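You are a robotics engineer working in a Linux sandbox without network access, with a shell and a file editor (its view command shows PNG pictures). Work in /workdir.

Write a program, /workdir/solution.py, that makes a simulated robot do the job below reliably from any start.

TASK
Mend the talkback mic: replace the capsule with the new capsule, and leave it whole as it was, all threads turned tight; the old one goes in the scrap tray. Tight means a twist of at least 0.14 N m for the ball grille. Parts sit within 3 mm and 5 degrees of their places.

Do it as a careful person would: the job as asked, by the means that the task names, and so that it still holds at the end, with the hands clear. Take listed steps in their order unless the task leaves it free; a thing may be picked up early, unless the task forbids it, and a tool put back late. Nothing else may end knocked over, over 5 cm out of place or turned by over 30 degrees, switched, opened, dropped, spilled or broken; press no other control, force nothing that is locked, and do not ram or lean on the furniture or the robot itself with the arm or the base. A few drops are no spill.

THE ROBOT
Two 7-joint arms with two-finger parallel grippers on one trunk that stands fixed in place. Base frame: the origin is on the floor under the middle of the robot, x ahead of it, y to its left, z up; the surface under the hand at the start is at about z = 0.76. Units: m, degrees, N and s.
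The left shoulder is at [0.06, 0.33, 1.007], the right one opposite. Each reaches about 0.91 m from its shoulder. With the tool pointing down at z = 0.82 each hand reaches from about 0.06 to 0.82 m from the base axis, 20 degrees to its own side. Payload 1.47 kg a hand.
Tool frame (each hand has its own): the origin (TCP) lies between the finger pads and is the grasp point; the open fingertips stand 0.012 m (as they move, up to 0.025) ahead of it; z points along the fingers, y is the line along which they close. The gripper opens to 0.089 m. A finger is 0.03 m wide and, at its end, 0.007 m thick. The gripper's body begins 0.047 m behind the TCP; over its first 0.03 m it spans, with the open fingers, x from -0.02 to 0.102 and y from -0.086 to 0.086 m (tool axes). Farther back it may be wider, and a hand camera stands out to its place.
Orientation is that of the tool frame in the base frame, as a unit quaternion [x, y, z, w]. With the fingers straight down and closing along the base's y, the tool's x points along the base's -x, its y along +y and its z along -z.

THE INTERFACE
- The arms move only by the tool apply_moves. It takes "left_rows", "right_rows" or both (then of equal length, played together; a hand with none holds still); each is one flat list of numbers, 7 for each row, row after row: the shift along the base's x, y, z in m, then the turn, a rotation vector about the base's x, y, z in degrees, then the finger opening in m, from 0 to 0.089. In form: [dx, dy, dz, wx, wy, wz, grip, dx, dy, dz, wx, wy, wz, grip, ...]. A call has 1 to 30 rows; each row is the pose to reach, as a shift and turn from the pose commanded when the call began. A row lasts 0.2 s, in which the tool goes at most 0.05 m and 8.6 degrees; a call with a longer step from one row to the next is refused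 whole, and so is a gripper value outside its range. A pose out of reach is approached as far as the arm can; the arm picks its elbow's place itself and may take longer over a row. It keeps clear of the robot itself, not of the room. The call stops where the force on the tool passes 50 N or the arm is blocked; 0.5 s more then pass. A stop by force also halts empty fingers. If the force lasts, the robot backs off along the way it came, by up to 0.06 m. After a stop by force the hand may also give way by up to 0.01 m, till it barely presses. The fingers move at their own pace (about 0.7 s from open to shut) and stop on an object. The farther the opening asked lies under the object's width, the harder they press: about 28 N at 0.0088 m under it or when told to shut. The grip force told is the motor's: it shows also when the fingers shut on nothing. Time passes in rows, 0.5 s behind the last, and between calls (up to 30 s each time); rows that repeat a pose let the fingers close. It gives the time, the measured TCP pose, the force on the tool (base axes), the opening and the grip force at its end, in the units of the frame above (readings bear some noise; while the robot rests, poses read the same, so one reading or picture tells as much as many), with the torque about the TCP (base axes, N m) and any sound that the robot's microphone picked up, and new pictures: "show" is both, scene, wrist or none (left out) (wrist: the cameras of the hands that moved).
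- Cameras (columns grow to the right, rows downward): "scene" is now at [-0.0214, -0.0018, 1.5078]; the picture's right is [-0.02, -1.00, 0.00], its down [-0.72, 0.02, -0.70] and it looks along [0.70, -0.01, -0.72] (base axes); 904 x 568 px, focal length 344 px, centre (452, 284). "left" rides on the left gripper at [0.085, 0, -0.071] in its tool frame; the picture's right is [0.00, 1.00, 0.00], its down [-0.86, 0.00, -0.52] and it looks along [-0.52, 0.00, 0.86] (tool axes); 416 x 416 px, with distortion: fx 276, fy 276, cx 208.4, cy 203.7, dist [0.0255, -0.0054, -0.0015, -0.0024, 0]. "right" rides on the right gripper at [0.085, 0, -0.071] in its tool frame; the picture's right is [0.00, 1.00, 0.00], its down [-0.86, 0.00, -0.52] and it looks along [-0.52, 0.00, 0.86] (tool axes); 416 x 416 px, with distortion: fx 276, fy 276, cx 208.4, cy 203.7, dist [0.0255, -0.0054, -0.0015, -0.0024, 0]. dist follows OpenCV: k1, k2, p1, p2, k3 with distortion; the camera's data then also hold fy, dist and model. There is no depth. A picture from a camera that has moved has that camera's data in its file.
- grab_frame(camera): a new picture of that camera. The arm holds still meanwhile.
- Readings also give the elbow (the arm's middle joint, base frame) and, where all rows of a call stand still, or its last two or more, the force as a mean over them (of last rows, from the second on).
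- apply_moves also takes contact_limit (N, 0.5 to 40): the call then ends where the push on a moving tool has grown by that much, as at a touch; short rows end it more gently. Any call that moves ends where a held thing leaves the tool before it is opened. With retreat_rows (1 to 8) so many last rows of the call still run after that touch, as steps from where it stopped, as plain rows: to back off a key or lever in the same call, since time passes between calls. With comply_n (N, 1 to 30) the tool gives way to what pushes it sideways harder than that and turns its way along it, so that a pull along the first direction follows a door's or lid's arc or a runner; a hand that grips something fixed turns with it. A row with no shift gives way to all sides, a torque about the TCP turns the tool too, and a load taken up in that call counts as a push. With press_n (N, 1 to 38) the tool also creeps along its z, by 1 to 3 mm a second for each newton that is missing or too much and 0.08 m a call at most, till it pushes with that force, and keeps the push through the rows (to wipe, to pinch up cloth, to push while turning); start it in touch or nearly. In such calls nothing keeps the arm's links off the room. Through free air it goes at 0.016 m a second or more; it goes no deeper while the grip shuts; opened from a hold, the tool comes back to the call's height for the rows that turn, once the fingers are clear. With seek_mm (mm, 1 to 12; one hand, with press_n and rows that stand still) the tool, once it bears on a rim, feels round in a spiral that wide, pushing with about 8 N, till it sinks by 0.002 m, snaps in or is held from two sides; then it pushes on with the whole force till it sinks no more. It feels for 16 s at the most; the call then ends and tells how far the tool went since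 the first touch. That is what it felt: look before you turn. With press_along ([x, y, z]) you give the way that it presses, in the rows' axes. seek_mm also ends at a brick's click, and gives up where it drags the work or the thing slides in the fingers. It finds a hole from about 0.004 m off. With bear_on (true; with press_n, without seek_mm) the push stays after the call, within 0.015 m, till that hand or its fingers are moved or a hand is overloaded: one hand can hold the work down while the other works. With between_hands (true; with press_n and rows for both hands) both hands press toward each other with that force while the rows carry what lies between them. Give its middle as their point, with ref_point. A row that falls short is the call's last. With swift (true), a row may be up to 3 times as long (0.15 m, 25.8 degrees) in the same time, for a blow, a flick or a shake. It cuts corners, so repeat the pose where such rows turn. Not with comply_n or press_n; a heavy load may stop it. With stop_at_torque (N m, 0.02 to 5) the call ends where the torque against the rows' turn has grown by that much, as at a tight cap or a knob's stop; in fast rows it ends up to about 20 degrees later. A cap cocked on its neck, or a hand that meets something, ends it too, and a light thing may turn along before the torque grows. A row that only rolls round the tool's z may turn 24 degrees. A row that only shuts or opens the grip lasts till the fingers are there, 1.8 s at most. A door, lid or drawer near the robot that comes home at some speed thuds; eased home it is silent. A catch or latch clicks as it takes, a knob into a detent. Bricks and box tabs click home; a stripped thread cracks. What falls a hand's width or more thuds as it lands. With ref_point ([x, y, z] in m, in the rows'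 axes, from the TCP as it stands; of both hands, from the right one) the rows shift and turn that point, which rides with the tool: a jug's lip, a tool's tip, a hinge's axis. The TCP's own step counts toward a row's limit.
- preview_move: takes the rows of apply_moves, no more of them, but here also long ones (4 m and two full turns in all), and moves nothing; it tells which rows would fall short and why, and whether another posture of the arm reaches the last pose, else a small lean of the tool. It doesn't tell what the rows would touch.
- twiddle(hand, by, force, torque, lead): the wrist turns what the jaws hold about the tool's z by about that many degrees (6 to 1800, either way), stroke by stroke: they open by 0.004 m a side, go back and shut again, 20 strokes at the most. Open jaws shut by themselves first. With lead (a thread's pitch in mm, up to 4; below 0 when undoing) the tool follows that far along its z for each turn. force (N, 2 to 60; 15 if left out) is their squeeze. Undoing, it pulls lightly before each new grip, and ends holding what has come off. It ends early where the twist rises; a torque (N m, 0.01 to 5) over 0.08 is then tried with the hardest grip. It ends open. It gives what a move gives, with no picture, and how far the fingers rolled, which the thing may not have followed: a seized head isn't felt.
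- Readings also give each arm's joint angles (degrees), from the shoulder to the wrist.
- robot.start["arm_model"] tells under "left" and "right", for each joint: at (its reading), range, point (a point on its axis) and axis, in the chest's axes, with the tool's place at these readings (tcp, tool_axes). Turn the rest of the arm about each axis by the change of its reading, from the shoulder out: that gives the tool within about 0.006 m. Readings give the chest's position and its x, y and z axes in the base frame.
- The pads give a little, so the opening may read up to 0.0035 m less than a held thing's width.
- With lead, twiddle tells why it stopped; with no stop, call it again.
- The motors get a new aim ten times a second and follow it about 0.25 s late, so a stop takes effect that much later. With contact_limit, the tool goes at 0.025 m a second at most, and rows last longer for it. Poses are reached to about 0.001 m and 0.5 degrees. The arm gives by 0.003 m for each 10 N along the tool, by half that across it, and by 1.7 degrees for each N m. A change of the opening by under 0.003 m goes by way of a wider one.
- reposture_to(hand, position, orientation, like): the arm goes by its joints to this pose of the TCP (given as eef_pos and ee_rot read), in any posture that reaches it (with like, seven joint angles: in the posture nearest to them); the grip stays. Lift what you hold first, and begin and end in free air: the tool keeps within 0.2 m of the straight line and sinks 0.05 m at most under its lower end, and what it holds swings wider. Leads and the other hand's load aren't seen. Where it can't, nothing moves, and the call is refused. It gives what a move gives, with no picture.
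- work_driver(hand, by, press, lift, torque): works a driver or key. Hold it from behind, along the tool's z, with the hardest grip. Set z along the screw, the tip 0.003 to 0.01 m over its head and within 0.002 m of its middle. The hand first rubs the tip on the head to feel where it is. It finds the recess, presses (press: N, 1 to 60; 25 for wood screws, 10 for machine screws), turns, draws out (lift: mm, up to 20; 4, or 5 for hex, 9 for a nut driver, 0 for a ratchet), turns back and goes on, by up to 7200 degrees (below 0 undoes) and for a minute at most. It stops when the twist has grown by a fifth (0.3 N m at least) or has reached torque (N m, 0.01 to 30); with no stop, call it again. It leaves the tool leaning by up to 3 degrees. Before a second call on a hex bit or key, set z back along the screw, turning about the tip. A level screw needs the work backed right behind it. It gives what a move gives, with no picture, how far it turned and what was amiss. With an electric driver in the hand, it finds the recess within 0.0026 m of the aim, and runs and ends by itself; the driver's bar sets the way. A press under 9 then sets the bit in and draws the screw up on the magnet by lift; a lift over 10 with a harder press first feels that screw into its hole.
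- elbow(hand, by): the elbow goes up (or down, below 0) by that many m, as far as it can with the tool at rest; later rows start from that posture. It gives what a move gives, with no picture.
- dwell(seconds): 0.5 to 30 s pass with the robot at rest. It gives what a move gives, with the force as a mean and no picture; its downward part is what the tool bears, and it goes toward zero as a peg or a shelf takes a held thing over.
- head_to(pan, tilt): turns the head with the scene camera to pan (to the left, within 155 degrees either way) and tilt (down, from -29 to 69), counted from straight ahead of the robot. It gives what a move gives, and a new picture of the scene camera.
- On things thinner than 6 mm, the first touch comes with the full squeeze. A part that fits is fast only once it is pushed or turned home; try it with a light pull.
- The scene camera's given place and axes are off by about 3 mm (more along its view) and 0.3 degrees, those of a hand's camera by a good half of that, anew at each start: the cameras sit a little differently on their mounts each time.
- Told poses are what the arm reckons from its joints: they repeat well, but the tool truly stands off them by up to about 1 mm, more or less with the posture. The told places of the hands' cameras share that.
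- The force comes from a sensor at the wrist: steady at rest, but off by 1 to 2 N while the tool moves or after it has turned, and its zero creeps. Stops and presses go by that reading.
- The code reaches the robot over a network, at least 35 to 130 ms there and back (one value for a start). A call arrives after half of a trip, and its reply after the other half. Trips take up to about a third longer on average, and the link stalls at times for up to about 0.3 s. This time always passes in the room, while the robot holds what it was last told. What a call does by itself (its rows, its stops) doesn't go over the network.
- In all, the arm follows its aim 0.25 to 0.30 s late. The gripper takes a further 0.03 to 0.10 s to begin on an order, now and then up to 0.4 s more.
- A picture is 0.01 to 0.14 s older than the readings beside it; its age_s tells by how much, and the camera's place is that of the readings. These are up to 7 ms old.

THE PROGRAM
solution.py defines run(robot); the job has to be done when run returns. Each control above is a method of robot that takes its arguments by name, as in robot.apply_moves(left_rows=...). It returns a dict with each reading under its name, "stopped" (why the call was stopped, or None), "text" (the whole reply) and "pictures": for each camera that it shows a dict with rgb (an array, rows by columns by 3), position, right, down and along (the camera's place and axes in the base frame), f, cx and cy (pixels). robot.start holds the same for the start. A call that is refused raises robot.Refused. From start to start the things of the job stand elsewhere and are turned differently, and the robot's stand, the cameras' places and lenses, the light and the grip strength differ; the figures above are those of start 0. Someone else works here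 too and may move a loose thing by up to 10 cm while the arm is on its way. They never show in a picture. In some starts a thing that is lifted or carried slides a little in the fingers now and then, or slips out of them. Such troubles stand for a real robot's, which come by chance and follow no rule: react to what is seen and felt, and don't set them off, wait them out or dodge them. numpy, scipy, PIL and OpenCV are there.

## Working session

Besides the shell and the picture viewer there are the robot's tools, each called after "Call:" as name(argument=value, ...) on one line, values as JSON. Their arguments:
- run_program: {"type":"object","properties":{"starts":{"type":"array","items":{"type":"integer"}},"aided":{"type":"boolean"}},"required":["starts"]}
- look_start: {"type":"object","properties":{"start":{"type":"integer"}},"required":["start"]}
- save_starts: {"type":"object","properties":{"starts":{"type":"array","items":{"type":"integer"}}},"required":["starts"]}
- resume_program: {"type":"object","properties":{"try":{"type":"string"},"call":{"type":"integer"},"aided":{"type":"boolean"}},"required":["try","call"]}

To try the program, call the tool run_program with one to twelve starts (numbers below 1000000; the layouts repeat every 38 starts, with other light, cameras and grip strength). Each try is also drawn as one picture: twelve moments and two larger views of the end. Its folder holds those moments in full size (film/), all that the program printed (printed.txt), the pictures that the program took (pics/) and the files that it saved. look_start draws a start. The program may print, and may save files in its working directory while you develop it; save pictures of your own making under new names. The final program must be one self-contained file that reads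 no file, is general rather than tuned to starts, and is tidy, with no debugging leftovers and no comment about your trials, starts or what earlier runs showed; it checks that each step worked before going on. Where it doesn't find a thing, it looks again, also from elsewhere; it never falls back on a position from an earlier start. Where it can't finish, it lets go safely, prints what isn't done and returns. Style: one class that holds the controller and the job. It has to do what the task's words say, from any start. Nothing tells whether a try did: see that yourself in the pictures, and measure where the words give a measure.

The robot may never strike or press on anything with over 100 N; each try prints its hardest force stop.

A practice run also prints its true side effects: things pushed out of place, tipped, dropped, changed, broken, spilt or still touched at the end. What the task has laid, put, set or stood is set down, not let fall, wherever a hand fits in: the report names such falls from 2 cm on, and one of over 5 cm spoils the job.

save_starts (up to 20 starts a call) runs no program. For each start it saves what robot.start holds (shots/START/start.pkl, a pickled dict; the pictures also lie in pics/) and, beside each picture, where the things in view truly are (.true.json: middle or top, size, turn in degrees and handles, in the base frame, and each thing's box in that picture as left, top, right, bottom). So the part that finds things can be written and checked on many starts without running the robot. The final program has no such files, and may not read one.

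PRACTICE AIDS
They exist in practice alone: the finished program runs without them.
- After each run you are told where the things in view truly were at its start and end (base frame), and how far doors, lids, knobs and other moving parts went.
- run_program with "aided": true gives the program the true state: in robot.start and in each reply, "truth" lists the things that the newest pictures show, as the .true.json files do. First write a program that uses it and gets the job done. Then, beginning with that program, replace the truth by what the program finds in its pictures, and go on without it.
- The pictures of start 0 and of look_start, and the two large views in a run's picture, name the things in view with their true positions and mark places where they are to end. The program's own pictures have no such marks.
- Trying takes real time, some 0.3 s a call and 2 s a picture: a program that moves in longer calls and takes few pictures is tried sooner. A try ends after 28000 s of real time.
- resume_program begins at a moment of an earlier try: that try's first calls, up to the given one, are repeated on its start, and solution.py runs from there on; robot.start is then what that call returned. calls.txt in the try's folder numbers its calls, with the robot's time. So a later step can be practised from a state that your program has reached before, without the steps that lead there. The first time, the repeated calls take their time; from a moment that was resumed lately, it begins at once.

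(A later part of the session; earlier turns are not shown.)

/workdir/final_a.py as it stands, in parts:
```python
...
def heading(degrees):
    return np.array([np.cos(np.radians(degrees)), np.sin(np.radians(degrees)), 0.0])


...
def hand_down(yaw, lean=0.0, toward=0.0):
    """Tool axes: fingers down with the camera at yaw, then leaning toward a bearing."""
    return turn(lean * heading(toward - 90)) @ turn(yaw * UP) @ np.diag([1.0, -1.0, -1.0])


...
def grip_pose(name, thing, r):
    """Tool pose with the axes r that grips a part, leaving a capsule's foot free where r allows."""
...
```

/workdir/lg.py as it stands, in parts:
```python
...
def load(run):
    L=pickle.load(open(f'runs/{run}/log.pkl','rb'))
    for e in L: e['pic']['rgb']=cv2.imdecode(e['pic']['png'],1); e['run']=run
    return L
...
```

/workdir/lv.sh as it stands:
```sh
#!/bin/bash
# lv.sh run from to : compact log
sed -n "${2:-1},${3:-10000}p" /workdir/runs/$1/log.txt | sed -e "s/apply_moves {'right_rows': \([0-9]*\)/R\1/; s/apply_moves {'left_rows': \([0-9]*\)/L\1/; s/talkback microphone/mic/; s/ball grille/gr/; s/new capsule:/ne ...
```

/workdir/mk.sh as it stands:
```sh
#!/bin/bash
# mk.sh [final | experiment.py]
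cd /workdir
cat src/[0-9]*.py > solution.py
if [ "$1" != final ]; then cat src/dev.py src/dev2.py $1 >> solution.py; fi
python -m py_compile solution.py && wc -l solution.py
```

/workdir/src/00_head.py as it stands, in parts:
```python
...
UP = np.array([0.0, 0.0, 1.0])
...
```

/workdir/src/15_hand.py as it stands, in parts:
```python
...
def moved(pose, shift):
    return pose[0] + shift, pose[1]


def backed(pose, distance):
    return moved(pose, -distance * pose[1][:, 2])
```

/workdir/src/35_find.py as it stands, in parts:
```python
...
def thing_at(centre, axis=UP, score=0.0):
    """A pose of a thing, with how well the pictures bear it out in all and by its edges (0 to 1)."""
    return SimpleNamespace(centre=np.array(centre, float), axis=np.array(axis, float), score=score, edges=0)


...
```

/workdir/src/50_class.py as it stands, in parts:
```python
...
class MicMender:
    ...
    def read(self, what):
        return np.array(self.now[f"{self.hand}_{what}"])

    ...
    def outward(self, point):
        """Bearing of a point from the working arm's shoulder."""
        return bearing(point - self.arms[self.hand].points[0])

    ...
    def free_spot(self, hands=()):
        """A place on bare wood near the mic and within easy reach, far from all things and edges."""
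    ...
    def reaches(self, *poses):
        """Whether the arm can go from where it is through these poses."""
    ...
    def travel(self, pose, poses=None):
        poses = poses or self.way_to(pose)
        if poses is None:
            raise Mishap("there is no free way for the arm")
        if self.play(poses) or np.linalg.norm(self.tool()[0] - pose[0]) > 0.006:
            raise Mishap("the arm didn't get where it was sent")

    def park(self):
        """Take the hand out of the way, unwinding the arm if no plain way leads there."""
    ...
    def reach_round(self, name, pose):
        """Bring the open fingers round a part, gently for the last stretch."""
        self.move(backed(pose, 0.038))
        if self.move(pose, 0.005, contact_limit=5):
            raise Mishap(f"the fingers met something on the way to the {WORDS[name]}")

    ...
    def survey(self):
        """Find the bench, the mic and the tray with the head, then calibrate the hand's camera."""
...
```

Call:
run_program(starts=[1000,1001,1002,1003,1004,1005,1006,1007,1008,1009,1010,1011])

```text
start 1000: the program ran to its end; ended at 401 s after 133 calls; force stops 0; side effects: none; picture: runs/031_start1000/film.png
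truly, at the start (base frame, m): new capsule middle [0.732, -0.033, 0.775], turned -177.0 degrees; ball grille middle [0.685, -0.13, 0.874], turned -90.0 degrees; scrap tray top [0.675, 0.095, 0.764], turned -88.0 degrees; scrap tray middle [0.675, 0.095, 0.772], turned -88.0 degrees
truly, at the end (base frame, m): new capsule middle [0.686, -0.129, 0.863], turned 173.0 degrees; ball grille middle [0.686, -0.129, 0.874], turned -81.0 degrees; capsule middle [0.677, 0.097, 0.779], turned -73.0 degrees; scrap tray top [0.675, 0.095, 0.764], turned -88.0 degrees
truly, parts that move: heat knob turns from 0 (shut) to 270 (open) degrees: 0 at the start, 0 to 0 on the way, 0 at the end; soldering station switch turns from -12 (shut) to 12 (open) degrees: -12 at the start, -12 to -12 on the way, -12 at the end; right spring contact slides from 0 (shut) to 5 (open) mm: -0 at the start, -0 to -0 on the way, -0 at the end; left spring contact slides from 0 (shut) to 5 (open) mm: -0 at the start, -0 to -0 on the way, -0 at the end; lead drawer slides from 0 (shut) to 320 (open) mm: 0 at the start, 0 to 0 on the way, 0 at the end; tool drawer slides from 0 (shut) to 320 (open) mm: 0 at the start, 0 to 0 on the way, 0 at the end
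The ball grille is tightened with 0.24 N m.
The mic is mended.

start 1001: the program ran to its end; ended at 397 s after 136 calls; force stops 0; side effects: none; picture: runs/031_start1001/film.png
truly, at the start (base frame, m): new capsule middle [0.608, -0.194, 0.775], turned 7.0 degrees; ball grille middle [0.635, -0.08, 0.874], turned -90.0 degrees; scrap tray top [0.625, 0.145, 0.764], turned -88.0 degrees; talkback microphone middle [0.635, -0.08, 0.808], turned -90.0 degrees; scrap tray middle [0.625, 0.145, 0.772], turned -88.0 degrees
truly, at the end (base frame, m): new capsule middle [0.635, -0.08, 0.863], turned 9.0 degrees; ball grille middle [0.635, -0.08, 0.874], turned -90.0 degrees; capsule middle [0.628, 0.146, 0.779], turned -73.0 degrees; scrap tray top [0.626, 0.145, 0.764], turned -88.0 degrees
truly, parts that move: left spring contact slides from 0 (shut) to 5 (open) mm: -0 at the start, -0 to -0 on the way, -0 at the end; heat knob turns from 0 (shut) to 270 (open) degrees: 0 at the start, 0 to 0 on the way, 0 at the end; soldering station switch turns from -12 (shut) to 12 (open) degrees: -12 at the start, -12 to -12 on the way, -12 at the end; tool drawer slides from 0 (shut) to 320 (open) mm: 0 at the start, 0 to 0 on the way, 0 at the end
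The ball grille is tightened with 0.40 N m.
The mic is mended.

start 1002: the program ran to its end; ended at 396 s after 133 calls; force stops 0; side effects: none; picture: runs/031_start1002/film.png
truly, at the start (base frame, m): new capsule middle [0.616, -0.004, 0.775], turned 12.0 degrees; ball grille middle [0.685, -0.13, 0.874], turned -90.0 degrees; scrap tray top [0.675, 0.095, 0.764], turned -88.0 degrees; scrap tray middle [0.675, 0.095, 0.772], turned -88.0 degrees
truly, at the end (base frame, m): new capsule middle [0.685, -0.128, 0.863], turned 0.0 degrees; ball grille middle [0.685, -0.128, 0.874], turned -86.0 degrees; capsule middle [0.677, 0.097, 0.779], turned -73.0 degrees; scrap tray top [0.675, 0.095, 0.764], turned -88.0 degrees
truly, parts that move: heat knob turns from 0 (shut) to 270 (open) degrees: 0 at the start, 0 to 0 on the way, 0 at the end; soldering station switch turns from -12 (shut) to 12 (open) degrees: -12 at the start, -12 to -12 on the way, -12 at the end; right spring contact slides from 0 (shut) to 5 (open) mm: -0 at the start, -0 to -0 on the way, -0 at the end; lead drawer slides from 0 (shut) to 320 (open) mm: 0 at the start, 0 to 0 on the way, 0 at the end; tool drawer slides from 0 (shut) to 320 (open) mm: 0 at the start, 0 to 0 on the way, 0 at the end
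The ball grille is tightened with 0.25 N m.
The mic is mended.

start 1003: the program ran to its end; ended at 406 s after 139 calls; force stops 0; side effects: none; picture: runs/031_start1003/film.png
truly, at the start (base frame, m): new capsule middle [0.677, 0.065, 0.778], turned -73.0 degrees; ball grille middle [0.685, -0.03, 0.874], turned -90.0 degrees; scrap tray top [0.675, 0.195, 0.764], turned -88.0 degrees; talkback microphone middle [0.685, -0.03, 0.808], turned -90.0 degrees; scrap tray middle [0.675, 0.195, 0.772], turned -88.0 degrees; capsule holder middle [0.677, 0.065, 0.766], turned -73.0 degrees
truly, at the end (base frame, m): new capsule middle [0.686, -0.031, 0.863], turned -99.0 degrees; ball grille middle [0.686, -0.031, 0.874], turned -86.0 degrees; capsule middle [0.661, 0.171, 0.777], turned -56.0 degrees; scrap tray top [0.676, 0.195, 0.764], turned -88.0 degrees
truly, parts that move: left spring contact slides from 0 (shut) to 5 (open) mm: -0 at the start, -0 to -0 on the way, -0 at the end; heat knob turns from 0 (shut) to 270 (open) degrees: 0 at the start, 0 to 0 on the way, 0 at the end; soldering station switch turns from -12 (shut) to 12 (open) degrees: -12 at the start, -12 to -12 on the way, -12 at the end; lead drawer slides from 0 (shut) to 320 (open) mm: 0 at the start, 0 to 0 on the way, 0 at the end; tool drawer slides from 0 (shut) to 320 (open) mm: 0 at the start, 0 to 0 on the way, 0 at the end
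The ball grille is tightened with 0.23 N m.
The mic is mended.

start 1004: the program ran to its end; ended at 389 s after 136 calls; force stops 0; side effects: none; picture: runs/031_start1004/film.png
truly, at the start (base frame, m): new capsule middle [0.692, 0.115, 0.775], turned -86.0 degrees; ball grille middle [0.585, -0.03, 0.874], turned -90.0 degrees; scrap tray top [0.575, 0.195, 0.764], turned -88.0 degrees; scrap tray middle [0.575, 0.195, 0.772], turned -88.0 degrees; capsule holder middle [0.575, 0.085, 0.766], turned -90.0 degrees; talkback microphone middle [0.585, -0.03, 0.808], turned -90.0 degrees; open pedal shell middle [0.74, 0.245, 0.778], turned -114.0 degrees; pliers middle [0.624, 0.425, 0.768], turned -62.0 degrees; tool drawer middle [0.43, 0.185, 0.623], slid to 0.0 (shut 0.0, open 0.32); pedal circuit board middle [0.765, 0.1, 0.77], turned -86.0 degrees
truly, at the end (base frame, m): new capsule middle [0.585, -0.032, 0.863], turned -93.0 degrees; ball grille middle [0.585, -0.032, 0.874], turned 97.0 degrees; capsule middle [0.577, 0.196, 0.779], turned -75.0 degrees; scrap tray top [0.576, 0.195, 0.764], turned -88.0 degrees
truly, parts that move: tool drawer slides from 0 (shut) to 320 (open) mm: 0 at the start, 0 to 0 on the way, 0 at the end; left spring contact slides from 0 (shut) to 5 (open) mm: -0 at the start, -0 to -0 on the way, -0 at the end; heat knob turns from 0 (shut) to 270 (open) degrees: 0 at the start, 0 to 0 on the way, 0 at the end; soldering station switch turns from -12 (shut) to 12 (open) degrees: -12 at the start, -12 to -12 on the way, -12 at the end; lead drawer slides from 0 (shut) to 320 (open) mm: 0 at the start, 0 to 0 on the way, 0 at the end
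The ball grille is tightened with 0.23 N m.
The mic is mended.

start 1005: the program ran to its end; ended at 394 s after 137 calls; force stops 0; side effects: none; picture: runs/031_start1005/film.png
truly, at the start (base frame, m): new capsule middle [0.579, -0.178, 0.775], turned -129.0 degrees; ball grille middle [0.635, -0.08, 0.874], turned -90.0 degrees; scrap tray top [0.625, 0.145, 0.764], turned -88.0 degrees; talkback microphone middle [0.635, -0.08, 0.808], turned -90.0 degrees; scrap tray middle [0.625, 0.145, 0.772], turned -88.0 degrees; capsule holder middle [0.625, 0.035, 0.766], turned -90.0 degrees
truly, at the end (base frame, m): new capsule middle [0.635, -0.08, 0.863], turned -114.0 degrees; ball grille middle [0.635, -0.08, 0.874], turned -93.0 degrees; capsule middle [0.627, 0.146, 0.779], turned -74.0 degrees; scrap tray top [0.626, 0.145, 0.764], turned -88.0 degrees
truly, parts that move: heat knob turns from 0 (shut) to 270 (open) degrees: 0 at the start, 0 to 0 on the way, 0 at the end; left spring contact slides from 0 (shut) to 5 (open) mm: -0 at the start, -0 to -0 on the way, -0 at the end; right spring contact slides from 0 (shut) to 5 (open) mm: -0 at the start, -0 to -0 on the way, -0 at the end; soldering station switch turns from -12 (shut) to 12 (open) degrees: -12 at the start, -12 to -12 on the way, -12 at the end; tool drawer slides from 0 (shut) to 320 (open) mm: 0 at the start, 0 to 0 on the way, 0 at the end; lead drawer slides from 0 (shut) to 320 (open) mm: 0 at the start, 0 to 0 on the way, 0 at the end
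The ball grille is tightened with 0.25 N m.
The mic is mended.

start 1006: the program ran to its end; ended at 1033 s after 454 calls; force stops 0; side effects: none; picture: runs/031_start1006/film.png
truly, at the start (base frame, m): new capsule middle [0.676, 0.072, 0.778], turned -80.0 degrees; ball grille middle [0.635, -0.03, 0.874], turned -90.0 degrees; scrap tray top [0.625, 0.195, 0.764], turned -88.0 degrees; talkback microphone middle [0.635, -0.03, 0.808], turned -90.0 degrees; scrap tray middle [0.625, 0.195, 0.772], turned -88.0 degrees; capsule holder middle [0.676, 0.072, 0.766], turned -80.0 degrees; pliers middle [0.674, 0.426, 0.768], turned -62.0 degrees
truly, at the end (base frame, m): ball grille middle [0.632, -0.029, 0.874], turned 18.0 degrees; capsule middle [0.629, 0.198, 0.779], turned -77.0 degrees; scrap tray top [0.626, 0.195, 0.764], turned -88.0 degrees
truly, parts that move: left spring contact slides from 0 (shut) to 5 (open) mm: -0 at the start, -0 to -0 on the way, -0 at the end; heat knob turns from 0 (shut) to 270 (open) degrees: 0 at the start, 0 to 0 on the way, 0 at the end; soldering station switch turns from -12 (shut) to 12 (open) degrees: -12 at the start, -12 to -12 on the way, -12 at the end; tool drawer slides from 0 (shut) to 320 (open) mm: 0 at the start, 0 to 0 on the way, 0 at the end; lead drawer slides from 0 (shut) to 320 (open) mm: 0 at the start, 0 to 0 on the way, 0 at the end; right spring contact slides from 0 (shut) to 5 (open) mm: -0 at the start, -0 to -0 on the way, -0 at the end
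Setback: the ball grille slipped out of the fingers.
Setback: there is no free way for the arm.
Setback: the ball grille slipped out of the fingers.
The ball grille is tightened with 0.22 N m.
The mic is mended.

start 1007: the program ran to its end; ended at 394 s after 134 calls; force stops 0; side effects: none; picture: runs/031_start1007/film.png
truly, at the start (base frame, m): new capsule middle [0.698, -0.037, 0.775], turned -117.0 degrees; ball grille middle [0.635, -0.13, 0.874], turned -90.0 degrees; scrap tray top [0.625, 0.095, 0.764], turned -88.0 degrees; scrap tray middle [0.625, 0.095, 0.772], turned -88.0 degrees; pliers middle [0.674, 0.325, 0.768], turned -62.0 degrees; capsule holder middle [0.625, -0.015, 0.766], turned -90.0 degrees; open pedal shell middle [0.79, 0.145, 0.778], turned -114.0 degrees; tool drawer middle [0.48, 0.085, 0.623], slid to 0.0 (shut 0.0, open 0.32)
truly, at the end (base frame, m): ball grille middle [0.634, -0.131, 0.874], turned -83.0 degrees; capsule middle [0.622, 0.094, 0.779], turned -72.0 degrees; scrap tray top [0.626, 0.096, 0.764], turned -88.0 degrees
truly, parts that move: tool drawer slides from 0 (shut) to 320 (open) mm: 0 at the start, 0 to 0 on the way, 0 at the end; left spring contact slides from 0 (shut) to 5 (open) mm: -0 at the start, -0 to -0 on the way, -0 at the end; heat knob turns from 0 (shut) to 270 (open) degrees: 0 at the start, 0 to 0 on the way, 0 at the end; soldering station switch turns from -12 (shut) to 12 (open) degrees: -12 at the start, -12 to -12 on the way, -12 at the end; right spring contact slides from 0 (shut) to 5 (open) mm: -0 at the start, -0 to -0 on the way, -0 at the end
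The ball grille is tightened with 0.22 N m.
The mic is mended.

start 1008: the program ran to its end; ended at 385 s after 133 calls; force stops 0; side effects: none; picture: runs/031_start1008/film.png
truly, at the start (base frame, m): new capsule middle [0.684, -0.137, 0.775], turned -60.0 degrees; ball grille middle [0.585, -0.13, 0.874], turned -90.0 degrees; scrap tray top [0.575, 0.095, 0.764], turned -88.0 degrees; talkback microphone middle [0.585, -0.13, 0.808], turned -90.0 degrees; capsule holder middle [0.575, -0.015, 0.766], turned -90.0 degrees; scrap tray middle [0.575, 0.095, 0.772], turned -88.0 degrees
truly, at the end (base frame, m): ball grille middle [0.585, -0.13, 0.874], turned 106.0 degrees; capsule middle [0.574, 0.093, 0.779], turned -71.0 degrees; scrap tray top [0.575, 0.095, 0.764], turned -88.0 degrees
truly, parts that move: heat knob turns from 0 (shut) to 270 (open) degrees: 0 at the start, 0 to 0 on the way, 0 at the end; left spring contact slides from 0 (shut) to 5 (open) mm: -0 at the start, -0 to -0 on the way, -0 at the end; soldering station switch turns from -12 (shut) to 12 (open) degrees: -12 at the start, -12 to -12 on the way, -12 at the end; right spring contact slides from 0 (shut) to 5 (open) mm: -0 at the start, -0 to -0 on the way, -0 at the end; tool drawer slides from 0 (shut) to 320 (open) mm: 0 at the start, 0 to 0 on the way, 0 at the end
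The ball grille is tightened with 0.22 N m.
The mic is mended.

start 1009: the program ran to its end; ended at 405 s after 137 calls; force stops 0; side effects: none; picture: runs/031_start1009/film.png
truly, at the start (base frame, m): new capsule middle [0.649, -0.15, 0.775], turned -104.0 degrees; ball grille middle [0.685, -0.03, 0.874], turned -90.0 degrees; scrap tray top [0.675, 0.195, 0.764], turned -88.0 degrees; talkback microphone middle [0.685, -0.03, 0.808], turned -90.0 degrees; scrap tray middle [0.675, 0.195, 0.772], turned -88.0 degrees; capsule holder middle [0.675, 0.085, 0.766], turned -90.0 degrees
truly, at the end (base frame, m): new capsule middle [0.685, -0.031, 0.863], turned -99.0 degrees; ball grille middle [0.685, -0.031, 0.874], turned -74.0 degrees; capsule middle [0.661, 0.168, 0.777], turned 120.0 degrees; scrap tray top [0.676, 0.195, 0.764], turned -88.0 degrees
truly, parts that move: left spring contact slides from 0 (shut) to 5 (open) mm: -0 at the start, -0 to -0 on the way, -0 at the end; heat knob turns from 0 (shut) to 270 (open) degrees: 0 at the start, 0 to 0 on the way, 0 at the end; soldering station switch turns from -12 (shut) to 12 (open) degrees: -12 at the start, -12 to -12 on the way, -12 at the end; right spring contact slides from 0 (shut) to 5 (open) mm: -0 at the start, -0 to -0 on the way, -0 at the end; tool drawer slides from 0 (shut) to 320 (open) mm: 0 at the start, 0 to 0 on the way, 0 at the end; lead drawer slides from 0 (shut) to 320 (open) mm: 0 at the start, 0 to 0 on the way, 0 at the end
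The ball grille is tightened with 0.25 N m.
The mic is mended.

start 1010: the program ran to its end; ended at 396 s after 136 calls; force stops 0; side effects: none; picture: runs/031_start1010/film.png
truly, at the start (base frame, m): new capsule middle [0.504, -0.051, 0.775], turned 26.0 degrees; ball grille middle [0.585, -0.18, 0.874], turned -90.0 degrees; scrap tray top [0.575, 0.045, 0.764], turned -88.0 degrees; talkback microphone middle [0.585, -0.18, 0.808], turned -90.0 degrees; scrap tray middle [0.575, 0.045, 0.772], turned -88.0 degrees; capsule holder middle [0.575, -0.065, 0.766], turned -90.0 degrees
truly, at the end (base frame, m): new capsule middle [0.586, -0.181, 0.863], turned 2.0 degrees; ball grille middle [0.586, -0.181, 0.874], turned -85.0 degrees; capsule middle [0.573, 0.045, 0.779], turned -69.0 degrees; scrap tray top [0.576, 0.045, 0.764], turned -88.0 degrees
truly, parts that move: left spring contact slides from 0 (shut) to 5 (open) mm: -0 at the start, -0 to -0 on the way, -0 at the end; heat knob turns from 0 (shut) to 270 (open) degrees: 0 at the start, 0 to 0 on the way, 0 at the end; soldering station switch turns from -12 (shut) to 12 (open) degrees: -12 at the start, -12 to -12 on the way, -12 at the end; tool drawer slides from 0 (shut) to 320 (open) mm: 0 at the start, 0 to 0 on the way, 0 at the end
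The ball grille is tightened with 0.23 N m.
The mic is mended.

start 1011: the program ran to its end; ended at 399 s after 138 calls; force stops 0; side effects: none; picture: runs/031_start1011/film.png
truly, at the start (base frame, m): new capsule middle [0.669, -0.278, 0.775], turned -75.0 degrees; ball grille middle [0.635, -0.18, 0.874], turned -90.0 degrees; scrap tray top [0.625, 0.045, 0.764], turned -88.0 degrees; talkback microphone middle [0.635, -0.18, 0.808], turned -90.0 degrees; scrap tray middle [0.625, 0.045, 0.772], turned -88.0 degrees; capsule holder middle [0.625, -0.065, 0.766], turned -90.0 degrees
truly, at the end (base frame, m): new capsule middle [0.635, -0.18, 0.863], turned 157.0 degrees; ball grille middle [0.635, -0.18, 0.874], turned 98.0 degrees; capsule middle [0.622, 0.045, 0.779], turned -71.0 degrees; scrap tray top [0.626, 0.045, 0.764], turned -88.0 degrees
truly, parts that move: left spring contact slides from 0 (shut) to 5 (open) mm: -0 at the start, -0 to -0 on the way, -0 at the end; heat knob turns from 0 (shut) to 270 (open) degrees: 0 at the start, 0 to 0 on the way, 0 at the end; soldering station switch turns from -12 (shut) to 12 (open) degrees: -12 at the start, -12 to -12 on the way, -12 at the end; tool drawer slides from 0 (shut) to 320 (open) mm: 0 at the start, 0 to 0 on the way, 0 at the end; lead drawer slides from 0 (shut) to 320 (open) mm: 0 at the start, 0 to 0 on the way, 0 at the end
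The ball grille is tightened with 0.24 N m.
The mic is mended.
```

View /workdir/runs/031_start1006/film.png

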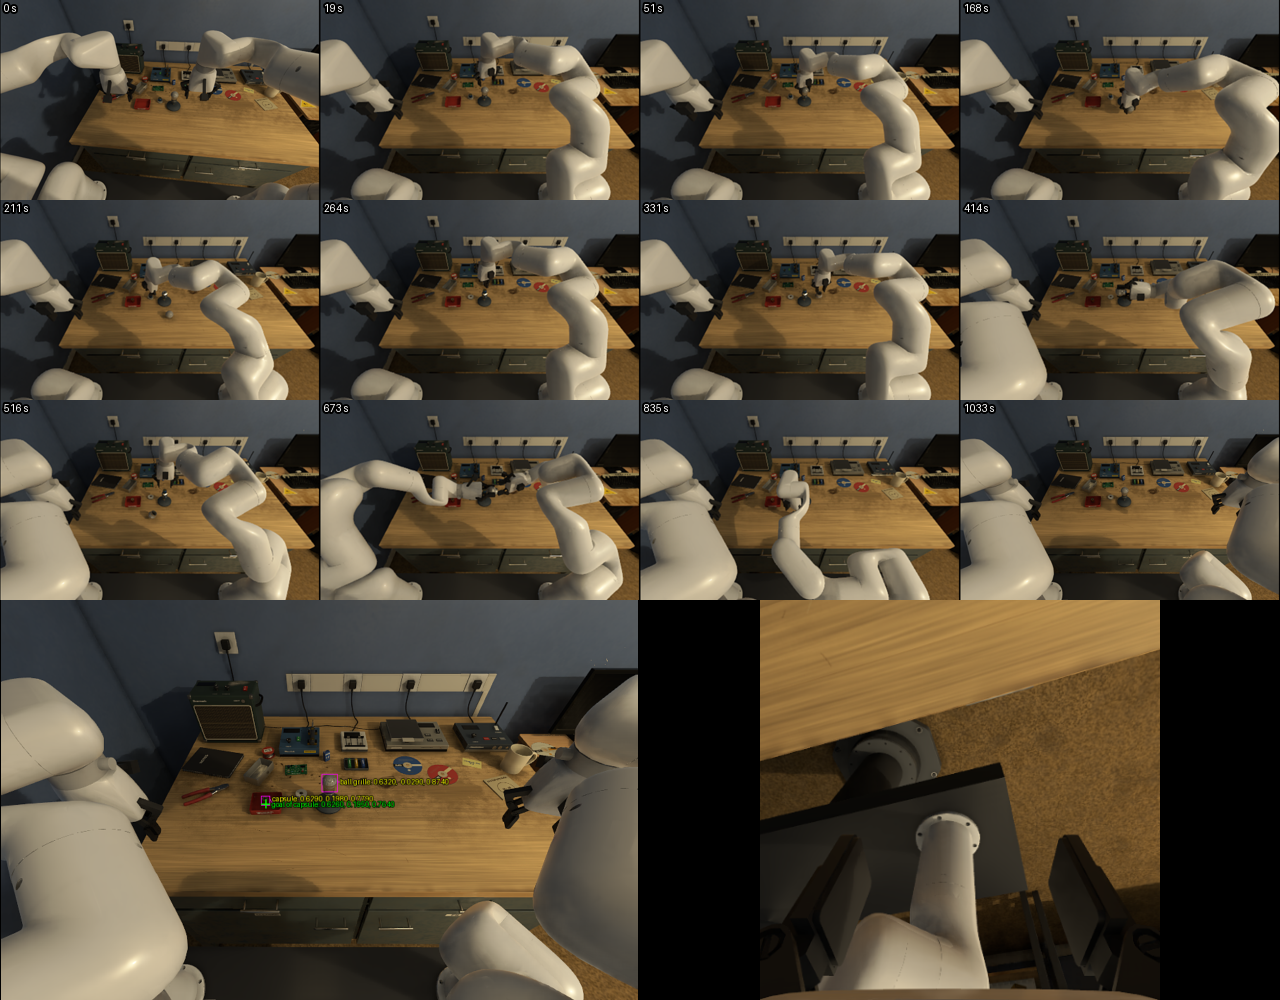

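```bash
cd /workdir; ls runs/031_start1006 runs/031_start1006/film; ls runs/031_start1006/pics | grep png | wc -l; ls runs/031_start1007/pics | grep png | tr '\n' ' '; grep -v -E "apply_moves$|grab_frame$" runs/031_start1006/calls.txt | cut -c1-120 | head -60
```

```text
runs/031_start1006:
calls.txt
film
film.png
pics
printed.txt
solution.py

runs/031_start1006/film:
00_0s.png
01_19s.png
02_51s.png
03_168s.png
04_211s.png
05_264s.png
06_331s.png
07_414s.png
08_516s.png
09_673s.png
10_835s.png
11_1033s.png
114
000_left.png 000_right.png 000_scene.png 005_scene.png 007_right.png 010_right.png 013_right.png 015_right.png 018_right.png 020_right.png 024_right.png 045_right.png 052_right.png 054_right.png 056_right.png 059_right.png 065_right.png 072_right.png 074_right.png 077_right.png 079_right.png 081_right.png 085_right.png 090_right.png 093_right.png 104_right.png 107_right.png 109_right.png 111_right.png 114_right.png 119_right.png 121_right.png 131_right.png 133_right.png 136_right.png 151_right.png 153_right.png 3 13.7 s head_to
30 125.0 s twiddle
31 159.7 s twiddle
37 173.5 s dwell
54 200.0 s dwell
82 242.3 s dwell
100 265.5 s dwell
124 313.8 s dwell
156 377.8 s dwell
186 441.4 s dwell
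216 503.3 s dwell
246 564.7 s dwell
275 626.2 s dwell
305 685.5 s dwell
335 750.6 s dwell
365 813.1 s dwell
395 873.8 s dwell
420 912.3 s dwell
427 921.5 s dwell
438 973.4 s twiddle
439 1008.8 s twiddle
```

```bash
cd /workdir && ls runs/031_start1006/pics | grep png | tr '\n' ' ' | sed 's/_right.png//g'; cat > mp.py <<'E'
import sys,cv2,numpy as np,glob,os
# mp.py run cols scale first last : montage of a run's own pictures
run,cols,sc,a,b=sys.argv[1],int(sys.argv[2]),float(sys.argv[3]),int(sys.argv[4]),int(sys.argv[5])
ims=[]
for f in sorted(glob.glob(f'runs/{run}/pics/*.png')):
    n=os.path.basename(f)
    if a<=int(n[:3])<=b and 'scene' not in n:
        im=cv2.resize(np.clip(cv2.imread(f)*1.3,0,255).astype(np.uint8),None,fx=sc,fy=sc,interpolation=cv2.INTER_AREA); cv2.putText(im,n[:-4],(3,14),0,0.5,(0,255,255),1); ims.append(im)
while len(ims)%cols: ims.append(ims[0]*0)
cv2.imwrite('v/a.png',np.vstack([np.hstack(ims[i:i+cols]) for i in range(0,len(ims),cols)]))
E
python mp.py 031_start1006 8 0.58 104 218
```

```text
000_left.png 000 000_scene.png 005_scene.png 008 010 013 015 018 020 024 047 054 056 058 061 066 073 075 078 080 083 086 091 095 104 107 109 111 114 125 128 130 132 135 137 140 152 154 157 159 161 164 170 180_left.png 188 190 192 194 197 203 213_left.png 220 222 224 227 230 235 245_left.png 253 255 257 259 262 267 277_left.png 285 287 289 291 294 298 308_left.png 316 318 320 322 325 330 340_left.png 347 349 351 354 357 362 371_left.png 379 381 383 385 388 393 403_left.png 410 412 414 417 420 425 434_left.png 442 444 446 448 451 456 458 464 473 475 479 493 495 
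```

View /workdir/v/a.png

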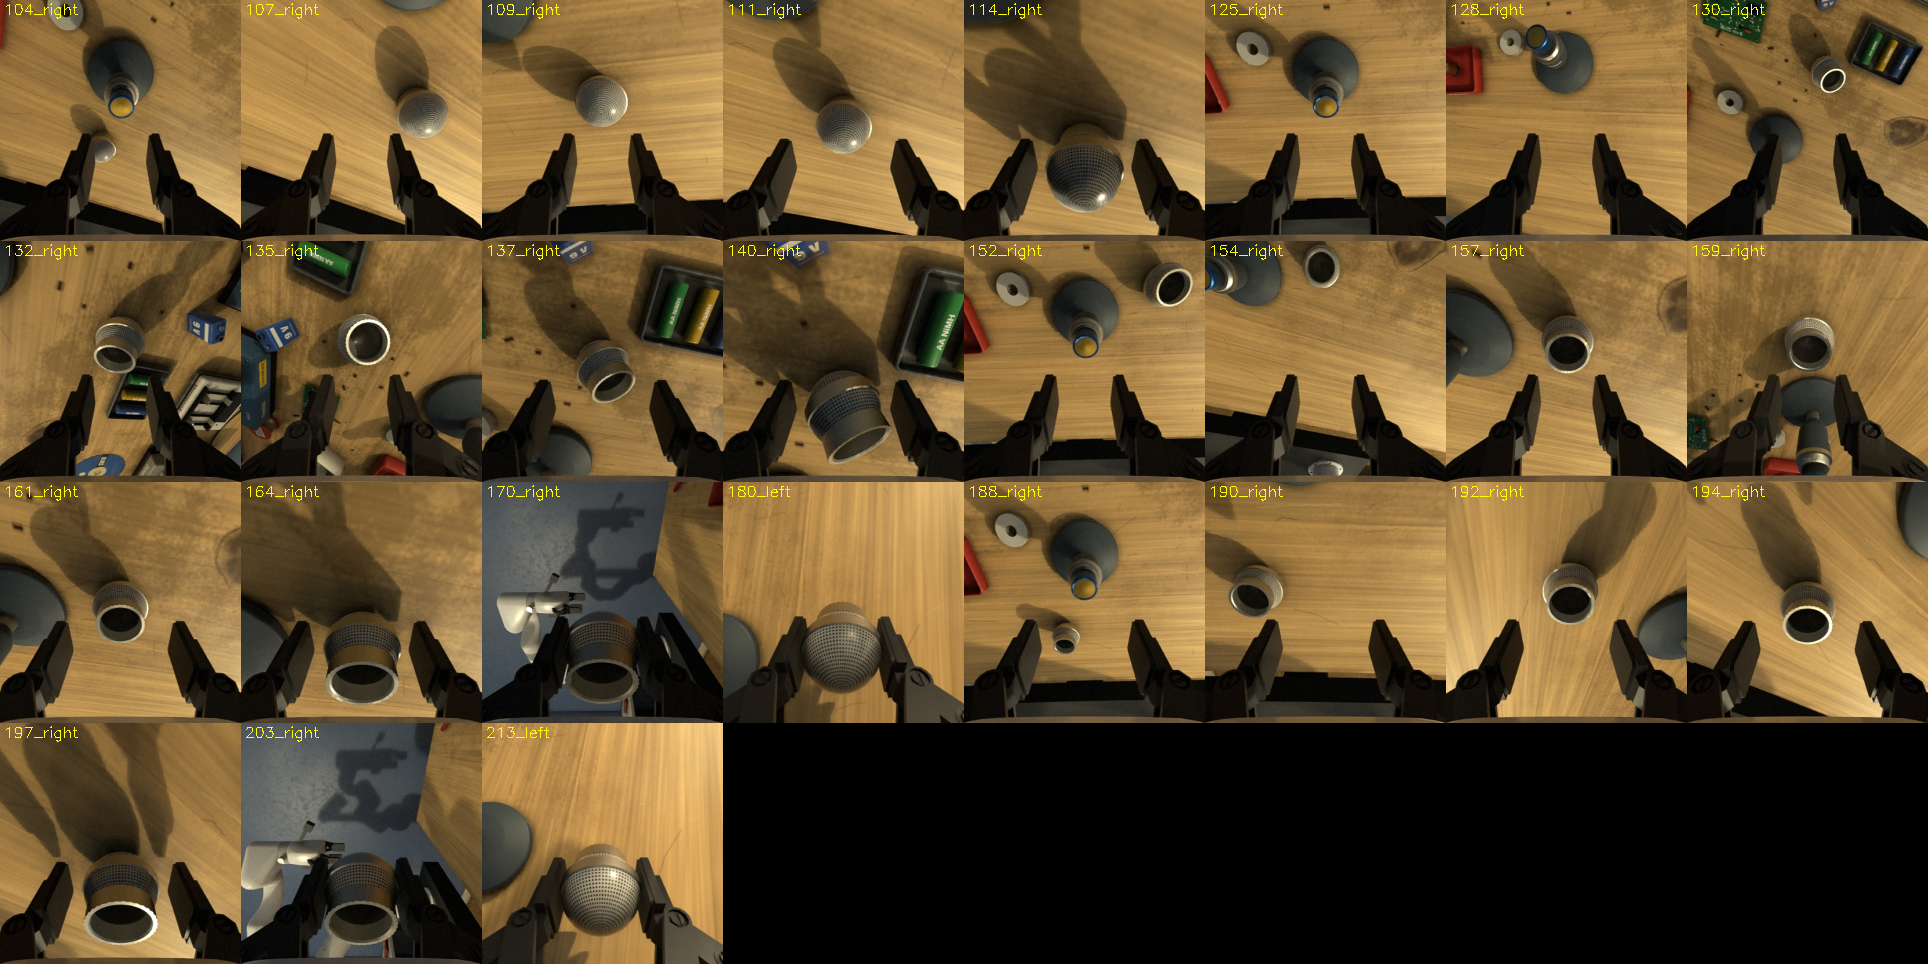

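```bash
cd /workdir && sed -i 's/^\(.*\)getattr(t,.colours.,0)\(.*\)$/\10\2/' lib.py && ./mk.sh && sed -n 140,162p runs/031_start1006/calls.txt | tr '\n' ';'; cat runs/031_start1006/pics/180_left.json | head -c 900
```

```text
1637 solution.py
140 341.9 s grab_frame;141 343.0 s apply_moves;142 344.8 s apply_moves;143 346.3 s apply_moves;144 350.2 s apply_moves;145 350.2 s grab_frame;146 357.0 s apply_moves;147 358.4 s apply_moves;148 360.7 s apply_moves;149 362.5 s apply_moves;150 364.1 s apply_moves;151 365.4 s apply_moves;152 369.4 s apply_moves;153 373.3 s apply_moves;154 373.3 s grab_frame;155 376.6 s apply_moves;156 377.8 s dwell;157 379.3 s apply_moves;158 380.7 s apply_moves;159 385.3 s apply_moves;160 389.8 s apply_moves;161 389.8 s grab_frame;162 392.3 s apply_moves;{"position": [0.5001, -0.0762, 0.9407], "right": [-0.9984, -0.0568, -0.0053], "down": [-0.0554, 0.9867, -0.1524], "along": [0.0139, -0.152, -0.9883], "f": 276.0, "cx": 208.4, "cy": 203.7, "fy": 276.0, "dist": [0.0255, -0.0054, -0.0015, -0.0024, 0], "model": "radial", "age_s": 0.05}
```

Call:
run_program(starts=[1006], aided=true)

```text
start 1006: the program ran to its end; ended at 388 s after 136 calls; force stops 0; side effects: none; picture: runs/032_start1006/film.png
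truly, at the start (base frame, m): new capsule middle [0.676, 0.072, 0.778], turned -80.0 degrees; ball grille middle [0.635, -0.03, 0.874], turned -90.0 degrees; scrap tray top [0.625, 0.195, 0.764], turned -88.0 degrees; talkback microphone middle [0.635, -0.03, 0.808], turned -90.0 degrees; scrap tray middle [0.625, 0.195, 0.772], turned -88.0 degrees; capsule holder middle [0.676, 0.072, 0.766], turned -80.0 degrees; pliers middle [0.674, 0.426, 0.768], turned -62.0 degrees
truly, at the end (base frame, m): new capsule middle [0.635, -0.03, 0.863], turned -79.0 degrees; ball grille middle [0.635, -0.03, 0.874], turned -84.0 degrees; capsule middle [0.629, 0.197, 0.779], turned -74.0 degrees; scrap tray top [0.626, 0.195, 0.764], turned -88.0 degrees
truly, parts that move: left spring contact slides from 0 (shut) to 5 (open) mm: -0 at the start, -0 to -0 on the way, -0 at the end; heat knob turns from 0 (shut) to 270 (open) degrees: 0 at the start, 0 to 0 on the way, 0 at the end; soldering station switch turns from -12 (shut) to 12 (open) degrees: -12 at the start, -12 to -12 on the way, -12 at the end; right spring contact slides from 0 (shut) to 5 (open) mm: -0 at the start, -0 to -0 on the way, -0 at the end; tool drawer slides from 0 (shut) to 320 (open) mm: 0 at the start, 0 to 0 on the way, 0 at the end
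The ball grille is tightened with 0.22 N m.
The mic is mended.
```

```bash
cd /workdir && python - <<'E'
import json,glob,numpy as np
for f in sorted(glob.glob('runs/031_start1006/pics/*_left.json'))[1:]:
    j=json.load(open(f)); z=0.856*np.array(j['along'])-0.517*np.array(j['down']); x=-0.517*np.array(j['along'])-0.856*np.array(j['down'])
    p=np.array(j['position'])-0.085*x+0.071*z
    print(f[-13:-5],'tcp',p.round(3),'lean %.0f'%np.degrees(np.arccos(-z[2])),'yaw %.0f'%np.degrees(np.arctan2(x[1],x[0])))
E
for r in 028_start100 024_start22; do n=$(grep -n ">> turn_grille" runs/$r/log.txt | head -1 | cut -d: -f1); ./lv.sh $r $n $((n+24)) 170 | grep -v "^#[0-9]* R" | sed -e 's/ new:[^ ]*//; s/ capsule:[^ ]*//; s/ F=[^ ]*//; s/ T=[^ ]*//'; done; python - <<'E'
import pickle
S=pickle.load(open('/workdir/runs/032_start1006/state.pkl','rb')); print(S['arms']['left'].limits)
E
```

```text
180_left tcp [ 0.5   -0.057  0.832] lean 40 yaw -87
213_left tcp [0.5   0.003 0.83 ] lean 48 yaw -82
245_left tcp [0.5   0.004 0.83 ] lean 48 yaw -82
277_left tcp [ 0.499 -0.002  0.83 ] lean 52 yaw -83
308_left tcp [0.5   0.004 0.831] lean 48 yaw -82
340_left tcp [ 0.5   -0.056  0.826] lean 64 yaw -88
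371_left tcp [0.5   0.003 0.828] lean 48 yaw -82
403_left tcp [ 0.501 -0.     0.829] lean 52 yaw -83
434_left tcp [0.5   0.005 0.83 ] lean 48 yaw -82
 >> turn_grille_over
#130 pic 38 right turn_grille_over gr:[0.53,-0.085,1.0]/4.0/91 mic:[0.635,-0.18,0.808]/-90.0/0
 held True c=[-0.0004,-0.0001,0.0044] a=[-0.01,0.02,1.0] room c=[0.5296,-0.0854,0.9996] a=[-0.01,1.0,-0.02]
#131 L28} t=322.6 p=[0.529,0.0096,0.9997] w=0.078 J=[23,19,-14,121,100,87,-139] 
#132 L4} t=324.0 p=[0.5289,-0.043,0.999] w=0.078 J=[26,21,-10,118,105,82,-139] 
#133 L9,'contact_limit': 5} t=326.4 p=[0.5299,-0.0797,1.0004] w=0.078 J=[28,23,-8,115,108,78,-139] 
#134 L4} t=328.1 p=[0.5301,-0.0795,1.0006] w=0.0513 J=[28,23,-8,115,108,78,-139] 
 >> put_down
#138 L21} t=339.7 p=[0.5307,-0.0858,0.8265] w=0.0508 J=[65,43,-31,84,24,59,-14] 
#139 pic 39 left put_down gr:[0.53,-0.085,0.821]/-26.0/1 mic:[0.635,-0.18,0.808]/-90.0/0
 held True c=[0.0029,-0.0003,0.0024] a=[-0.03,-0.01,-1.0] room c=[0.5331,-0.0875,0.8241] a=[-0.03,0.02,1.0]
#140 L13,'contact_limit': 4} t=342.8 p=[0.5305,-0.0862,0.7922] w=0.0508 J=[65,47,-31,85,27,55,-15] ['stopped in row 11 (left hand): t
#141 dwell {'seconds': 0.6} t=343.9 p=[0.3,-0.4199,1.08] w=0.0673 J=[-35,-44,9,134,6,90,-14] 
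#142 L4} t=345.5 p=[0.5305,-0.0862,0.7922] w=0.0667 J=[65,47,-31,85,27,55,-15] 
#143 L4} t=347.0 p=[0.5304,-0.0864,0.8473] w=0.0667 J=[65,42,-32,84,24,61,-13] 
#144 L22} t=352.0 p=[0.2801,0.3605,1.08] w=0.0667 J=[49,-63,-28,136,-25,103,34] 
 >> next_step
 >> inspect_mic
#146 pic 40 right inspect_mic gr:[0.53,-0.086,0.786]/-26.0/0 mic:[0.635,-0.18,0.808]/-90.0/0
 mic True c=[0.635,-0.1806,0.7603] a=[0.0,0.0,1.0] s=0.75 e=0.81 new c=[0.6351,-0.1805,0.8633] a=[0.02,-0.01,1.0] s=0.64 e=0.83
 >> turn_grille_over
#101 pic 27 right turn_grille_over gr:[0.48,-0.09,1.0]/1.0/89 mic:[0.585,-0.18,0.808]/-90.0/0
 held True c=[0.0008,0.0,0.0052] a=[0.55,-0.01,0.84] room c=[0.4798,-0.0902,1.0] a=[-0.0,1.0,0.01]
#102 L28} t=277.1 p=[0.4799,0.0048,0.9993] w=0.078 J=[24,12,-12,131,101,85,-142] 
#103 L4} t=278.6 p=[0.4793,-0.0479,1.0005] w=0.078 J=[27,14,-8,128,106,79,-142] 
#104 L9,'contact_limit': 5} t=281.1 p=[0.4799,-0.0849,1.0005] w=0.078 J=[30,16,-6,124,110,76,-142] 
#105 L4} t=283.0 p=[0.4797,-0.0849,1.0005] w=0.0525 J=[30,16,-6,124,110,76,-142] 
 >> put_down
#109 L21} t=296.3 p=[0.4808,-0.0902,0.8267] w=0.0525 J=[65,35,-25,95,17,54,-11] 
#110 pic 28 left put_down gr:[0.48,-0.09,0.822]/106.0/1 mic:[0.585,-0.18,0.808]/-90.0/0
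 held True c=[-0.0006,-0.0001,0.0015] a=[0.0,0.0,-1.0] room c=[0.4804,-0.0897,0.8253] a=[0.0,-0.01,1.0]
#111 L13,'contact_limit': 4} t=299.5 p=[0.4812,-0.09,0.7915] w=0.0525 J=[64,39,-23,96,18,50,-12] ['stopped in row 11 (left hand): the 
#112 dwell {'seconds': 0.6} t=300.8 p=[0.2994,-0.4197,1.0798] w=0.068 J=[-63,-50,25,134,19,94,-30] 
#113 L4} t=302.5 p=[0.4813,-0.0901,0.7915] w=0.068 J=[64,39,-23,96,18,50,-12] 
#114 L4} t=304.0 p=[0.4809,-0.0906,0.8466] w=0.068 J=[65,33,-24,94,16,56,-10] 
#115 L20} t=308.7 p=[0.2793,0.3609,1.0793] w=0.068 J=[42,-60,-26,136,-22,100,30] 
 >> next_step
 >> inspect_mic
#117 pic 29 right inspect_mic gr:[0.48,-0.09,0.786]/106.0/0 mic:[0.585,-0.18,0.808]/-90.0/0
 mic True c=[0.5848,-0.1803,0.7605] a=[0.0,0.0,1.0] s=0.87 e=0.92 new c=[0.5853,-0.1806,0.8641] a=[0.02,-0.01,1.0] s=0.67 e=0.89
[[-175. -116. -175.   -3. -175.  -95. -175.]
 [ 175.  118.  175.  181.  175.  178.  175.]]
```

```bash
cd /workdir && cat > e12.py <<'E'

def experiment(m):
    m.survey(); m.park(); m.hand='left'; J=lambda:[round(x) for x in m.read('joint angles')]
    print('parked',J())
    for k in range(2):
        place=m.free_spot(['left']); thing=thing_at(place+0.24*UP,heading(90))
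        pose=grip_pose('grille',thing,hand_down(-90,90,-90)); m.opening['left']=0.078
        m.travel(backed(pose,0.09)); m.reach_round('grille',pose)
        out=m.outward(place); ok=[]
        for spin in (0,-45,45,-90,90):
            p=(place+0.03*UP,hand_down(out+spin)); ok.append(int(m.reaches(moved(p,0.035*UP),p)))
        print('place',place.round(2)[:2],'handover',J(),'upright reachable',ok)
        m.park(); print('parked',J())
E
./mk.sh e12.py
```

```text
1650 solution.py
```

Call:
run_program(starts=[1006,1,16], aided=true)

```text
start 1006: the program ran to its end; ended at 76 s after 21 calls; force stops 0; side effects: none; picture: runs/033_start1006/film.png
truly, at the start (base frame, m): new capsule middle [0.676, 0.072, 0.778], turned -80.0 degrees; ball grille middle [0.635, -0.03, 0.874], turned -90.0 degrees; scrap tray top [0.625, 0.195, 0.764], turned -88.0 degrees; talkback microphone middle [0.635, -0.03, 0.808], turned -90.0 degrees; scrap tray middle [0.625, 0.195, 0.772], turned -88.0 degrees; capsule holder middle [0.676, 0.072, 0.766], turned -80.0 degrees; pliers middle [0.674, 0.426, 0.768], turned -62.0 degrees
truly, at the end (base frame, m): new capsule middle [0.676, 0.072, 0.778], turned -80.0 degrees; ball grille middle [0.635, -0.03, 0.874], turned -90.0 degrees; scrap tray top [0.625, 0.195, 0.764], turned -88.0 degrees
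truly, parts that move: left spring contact slides from 0 (shut) to 5 (open) mm: -0 at the start, -0 to -0 on the way, -0 at the end; heat knob turns from 0 (shut) to 270 (open) degrees: 0 at the start, 0 to 0 on the way, 0 at the end; soldering station switch turns from -12 (shut) to 12 (open) degrees: -12 at the start, -12 to -12 on the way, -12 at the end; right spring contact slides from 0 (shut) to 5 (open) mm: -0 at the start, -0 to -0 on the way, -0 at the end; tool drawer slides from 0 (shut) to 320 (open) mm: 0 at the start, 0 to 0 on the way, 0 at the end
parked [16, -53, -13, 138, -10, 94, 12]
place [ 0.5  -0.06] handover [131, -78, -90, 127, 38, 14, -120] upright reachable [0, 0, 0, 0, 0]
parked [17, -53, -14, 138, -11, 94, 13]
place [ 0.5  -0.06] handover [131, -82, -90, 128, 30, 12, -114] upright reachable [0, 0, 0, 0, 0]
parked [19, -53, -15, 138, -12, 95, 14]

start 1: the program ran to its end; ended at 80 s after 21 calls; force stops 0; side effects: none; picture: runs/033_start1/film.png
truly, at the start (base frame, m): new capsule middle [0.602, 0.083, 0.778], turned -104.0 degrees; ball grille middle [0.585, -0.03, 0.874], turned -90.0 degrees; scrap tray top [0.575, 0.195, 0.764], turned -88.0 degrees; scrap tray middle [0.575, 0.195, 0.772], turned -88.0 degrees; talkback microphone middle [0.585, -0.03, 0.808], turned -90.0 degrees
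truly, at the end (base frame, m): new capsule middle [0.602, 0.083, 0.778], turned -104.0 degrees; ball grille middle [0.585, -0.03, 0.874], turned -90.0 degrees; scrap tray top [0.575, 0.195, 0.764], turned -88.0 degrees
truly, parts that move: left spring contact slides from 0 (shut) to 5 (open) mm: -0 at the start, -0 to -0 on the way, -0 at the end; heat knob turns from 0 (shut) to 270 (open) degrees: 0 at the start, 0 to 0 on the way, 0 at the end; soldering station switch turns from -12 (shut) to 12 (open) degrees: -12 at the start, -12 to -12 on the way, -12 at the end; tool drawer slides from 0 (shut) to 320 (open) mm: 0 at the start, 0 to 0 on the way, 0 at the end
parked [2, -51, -6, 138, -4, 93, 4]
place [ 0.45 -0.06] handover [137, -28, -108, 131, 97, 53, -149] upright reachable [0, 0, 0, 0, 0]
parked [8, -52, -8, 138, -7, 93, 7]
place [ 0.45 -0.06] handover [129, -59, -91, 131, 78, 24, -147] upright reachable [0, 0, 0, 0, 0]
parked [11, -52, -10, 138, -8, 94, 9]

start 16: the program ran to its end; ended at 78 s after 21 calls; force stops 0; side effects: none; picture: runs/033_start16/film.png
truly, at the start (base frame, m): new capsule middle [0.692, 0.115, 0.775], turned -86.0 degrees; ball grille middle [0.585, -0.03, 0.874], turned -90.0 degrees; scrap tray top [0.575, 0.195, 0.764], turned -88.0 degrees; talkback microphone middle [0.585, -0.03, 0.808], turned -90.0 degrees; scrap tray middle [0.575, 0.195, 0.772], turned -88.0 degrees; capsule holder middle [0.575, 0.085, 0.766], turned -90.0 degrees; pliers middle [0.624, 0.425, 0.768], turned -62.0 degrees
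truly, at the end (base frame, m): new capsule middle [0.692, 0.115, 0.775], turned -86.0 degrees; ball grille middle [0.585, -0.03, 0.874], turned -90.0 degrees; scrap tray top [0.575, 0.195, 0.764], turned -88.0 degrees
truly, parts that move: heat knob turns from 0 (shut) to 270 (open) degrees: 0 at the start, 0 to 0 on the way, 0 at the end; left spring contact slides from 0 (shut) to 5 (open) mm: -0 at the start, -0 to -0 on the way, -0 at the end; soldering station switch turns from -12 (shut) to 12 (open) degrees: -12 at the start, -12 to -12 on the way, -12 at the end; right spring contact slides from 0 (shut) to 5 (open) mm: -0 at the start, -0 to -0 on the way, -0 at the end; tool drawer slides from 0 (shut) to 320 (open) mm: 0 at the start, 0 to 0 on the way, 0 at the end
parked [16, -53, -13, 138, -10, 94, 12]
place [0.45 0.  ] handover [115, -84, -88, 143, 22, 12, -108] upright reachable [0, 0, 0, 0, 0]
parked [17, -53, -14, 138, -11, 94, 13]
place [0.45 0.  ] handover [115, -86, -89, 143, 19, 12, -105] upright reachable [0, 0, 0, 0, 0]
parked [18, -53, -14, 138, -11, 94, 13]
```

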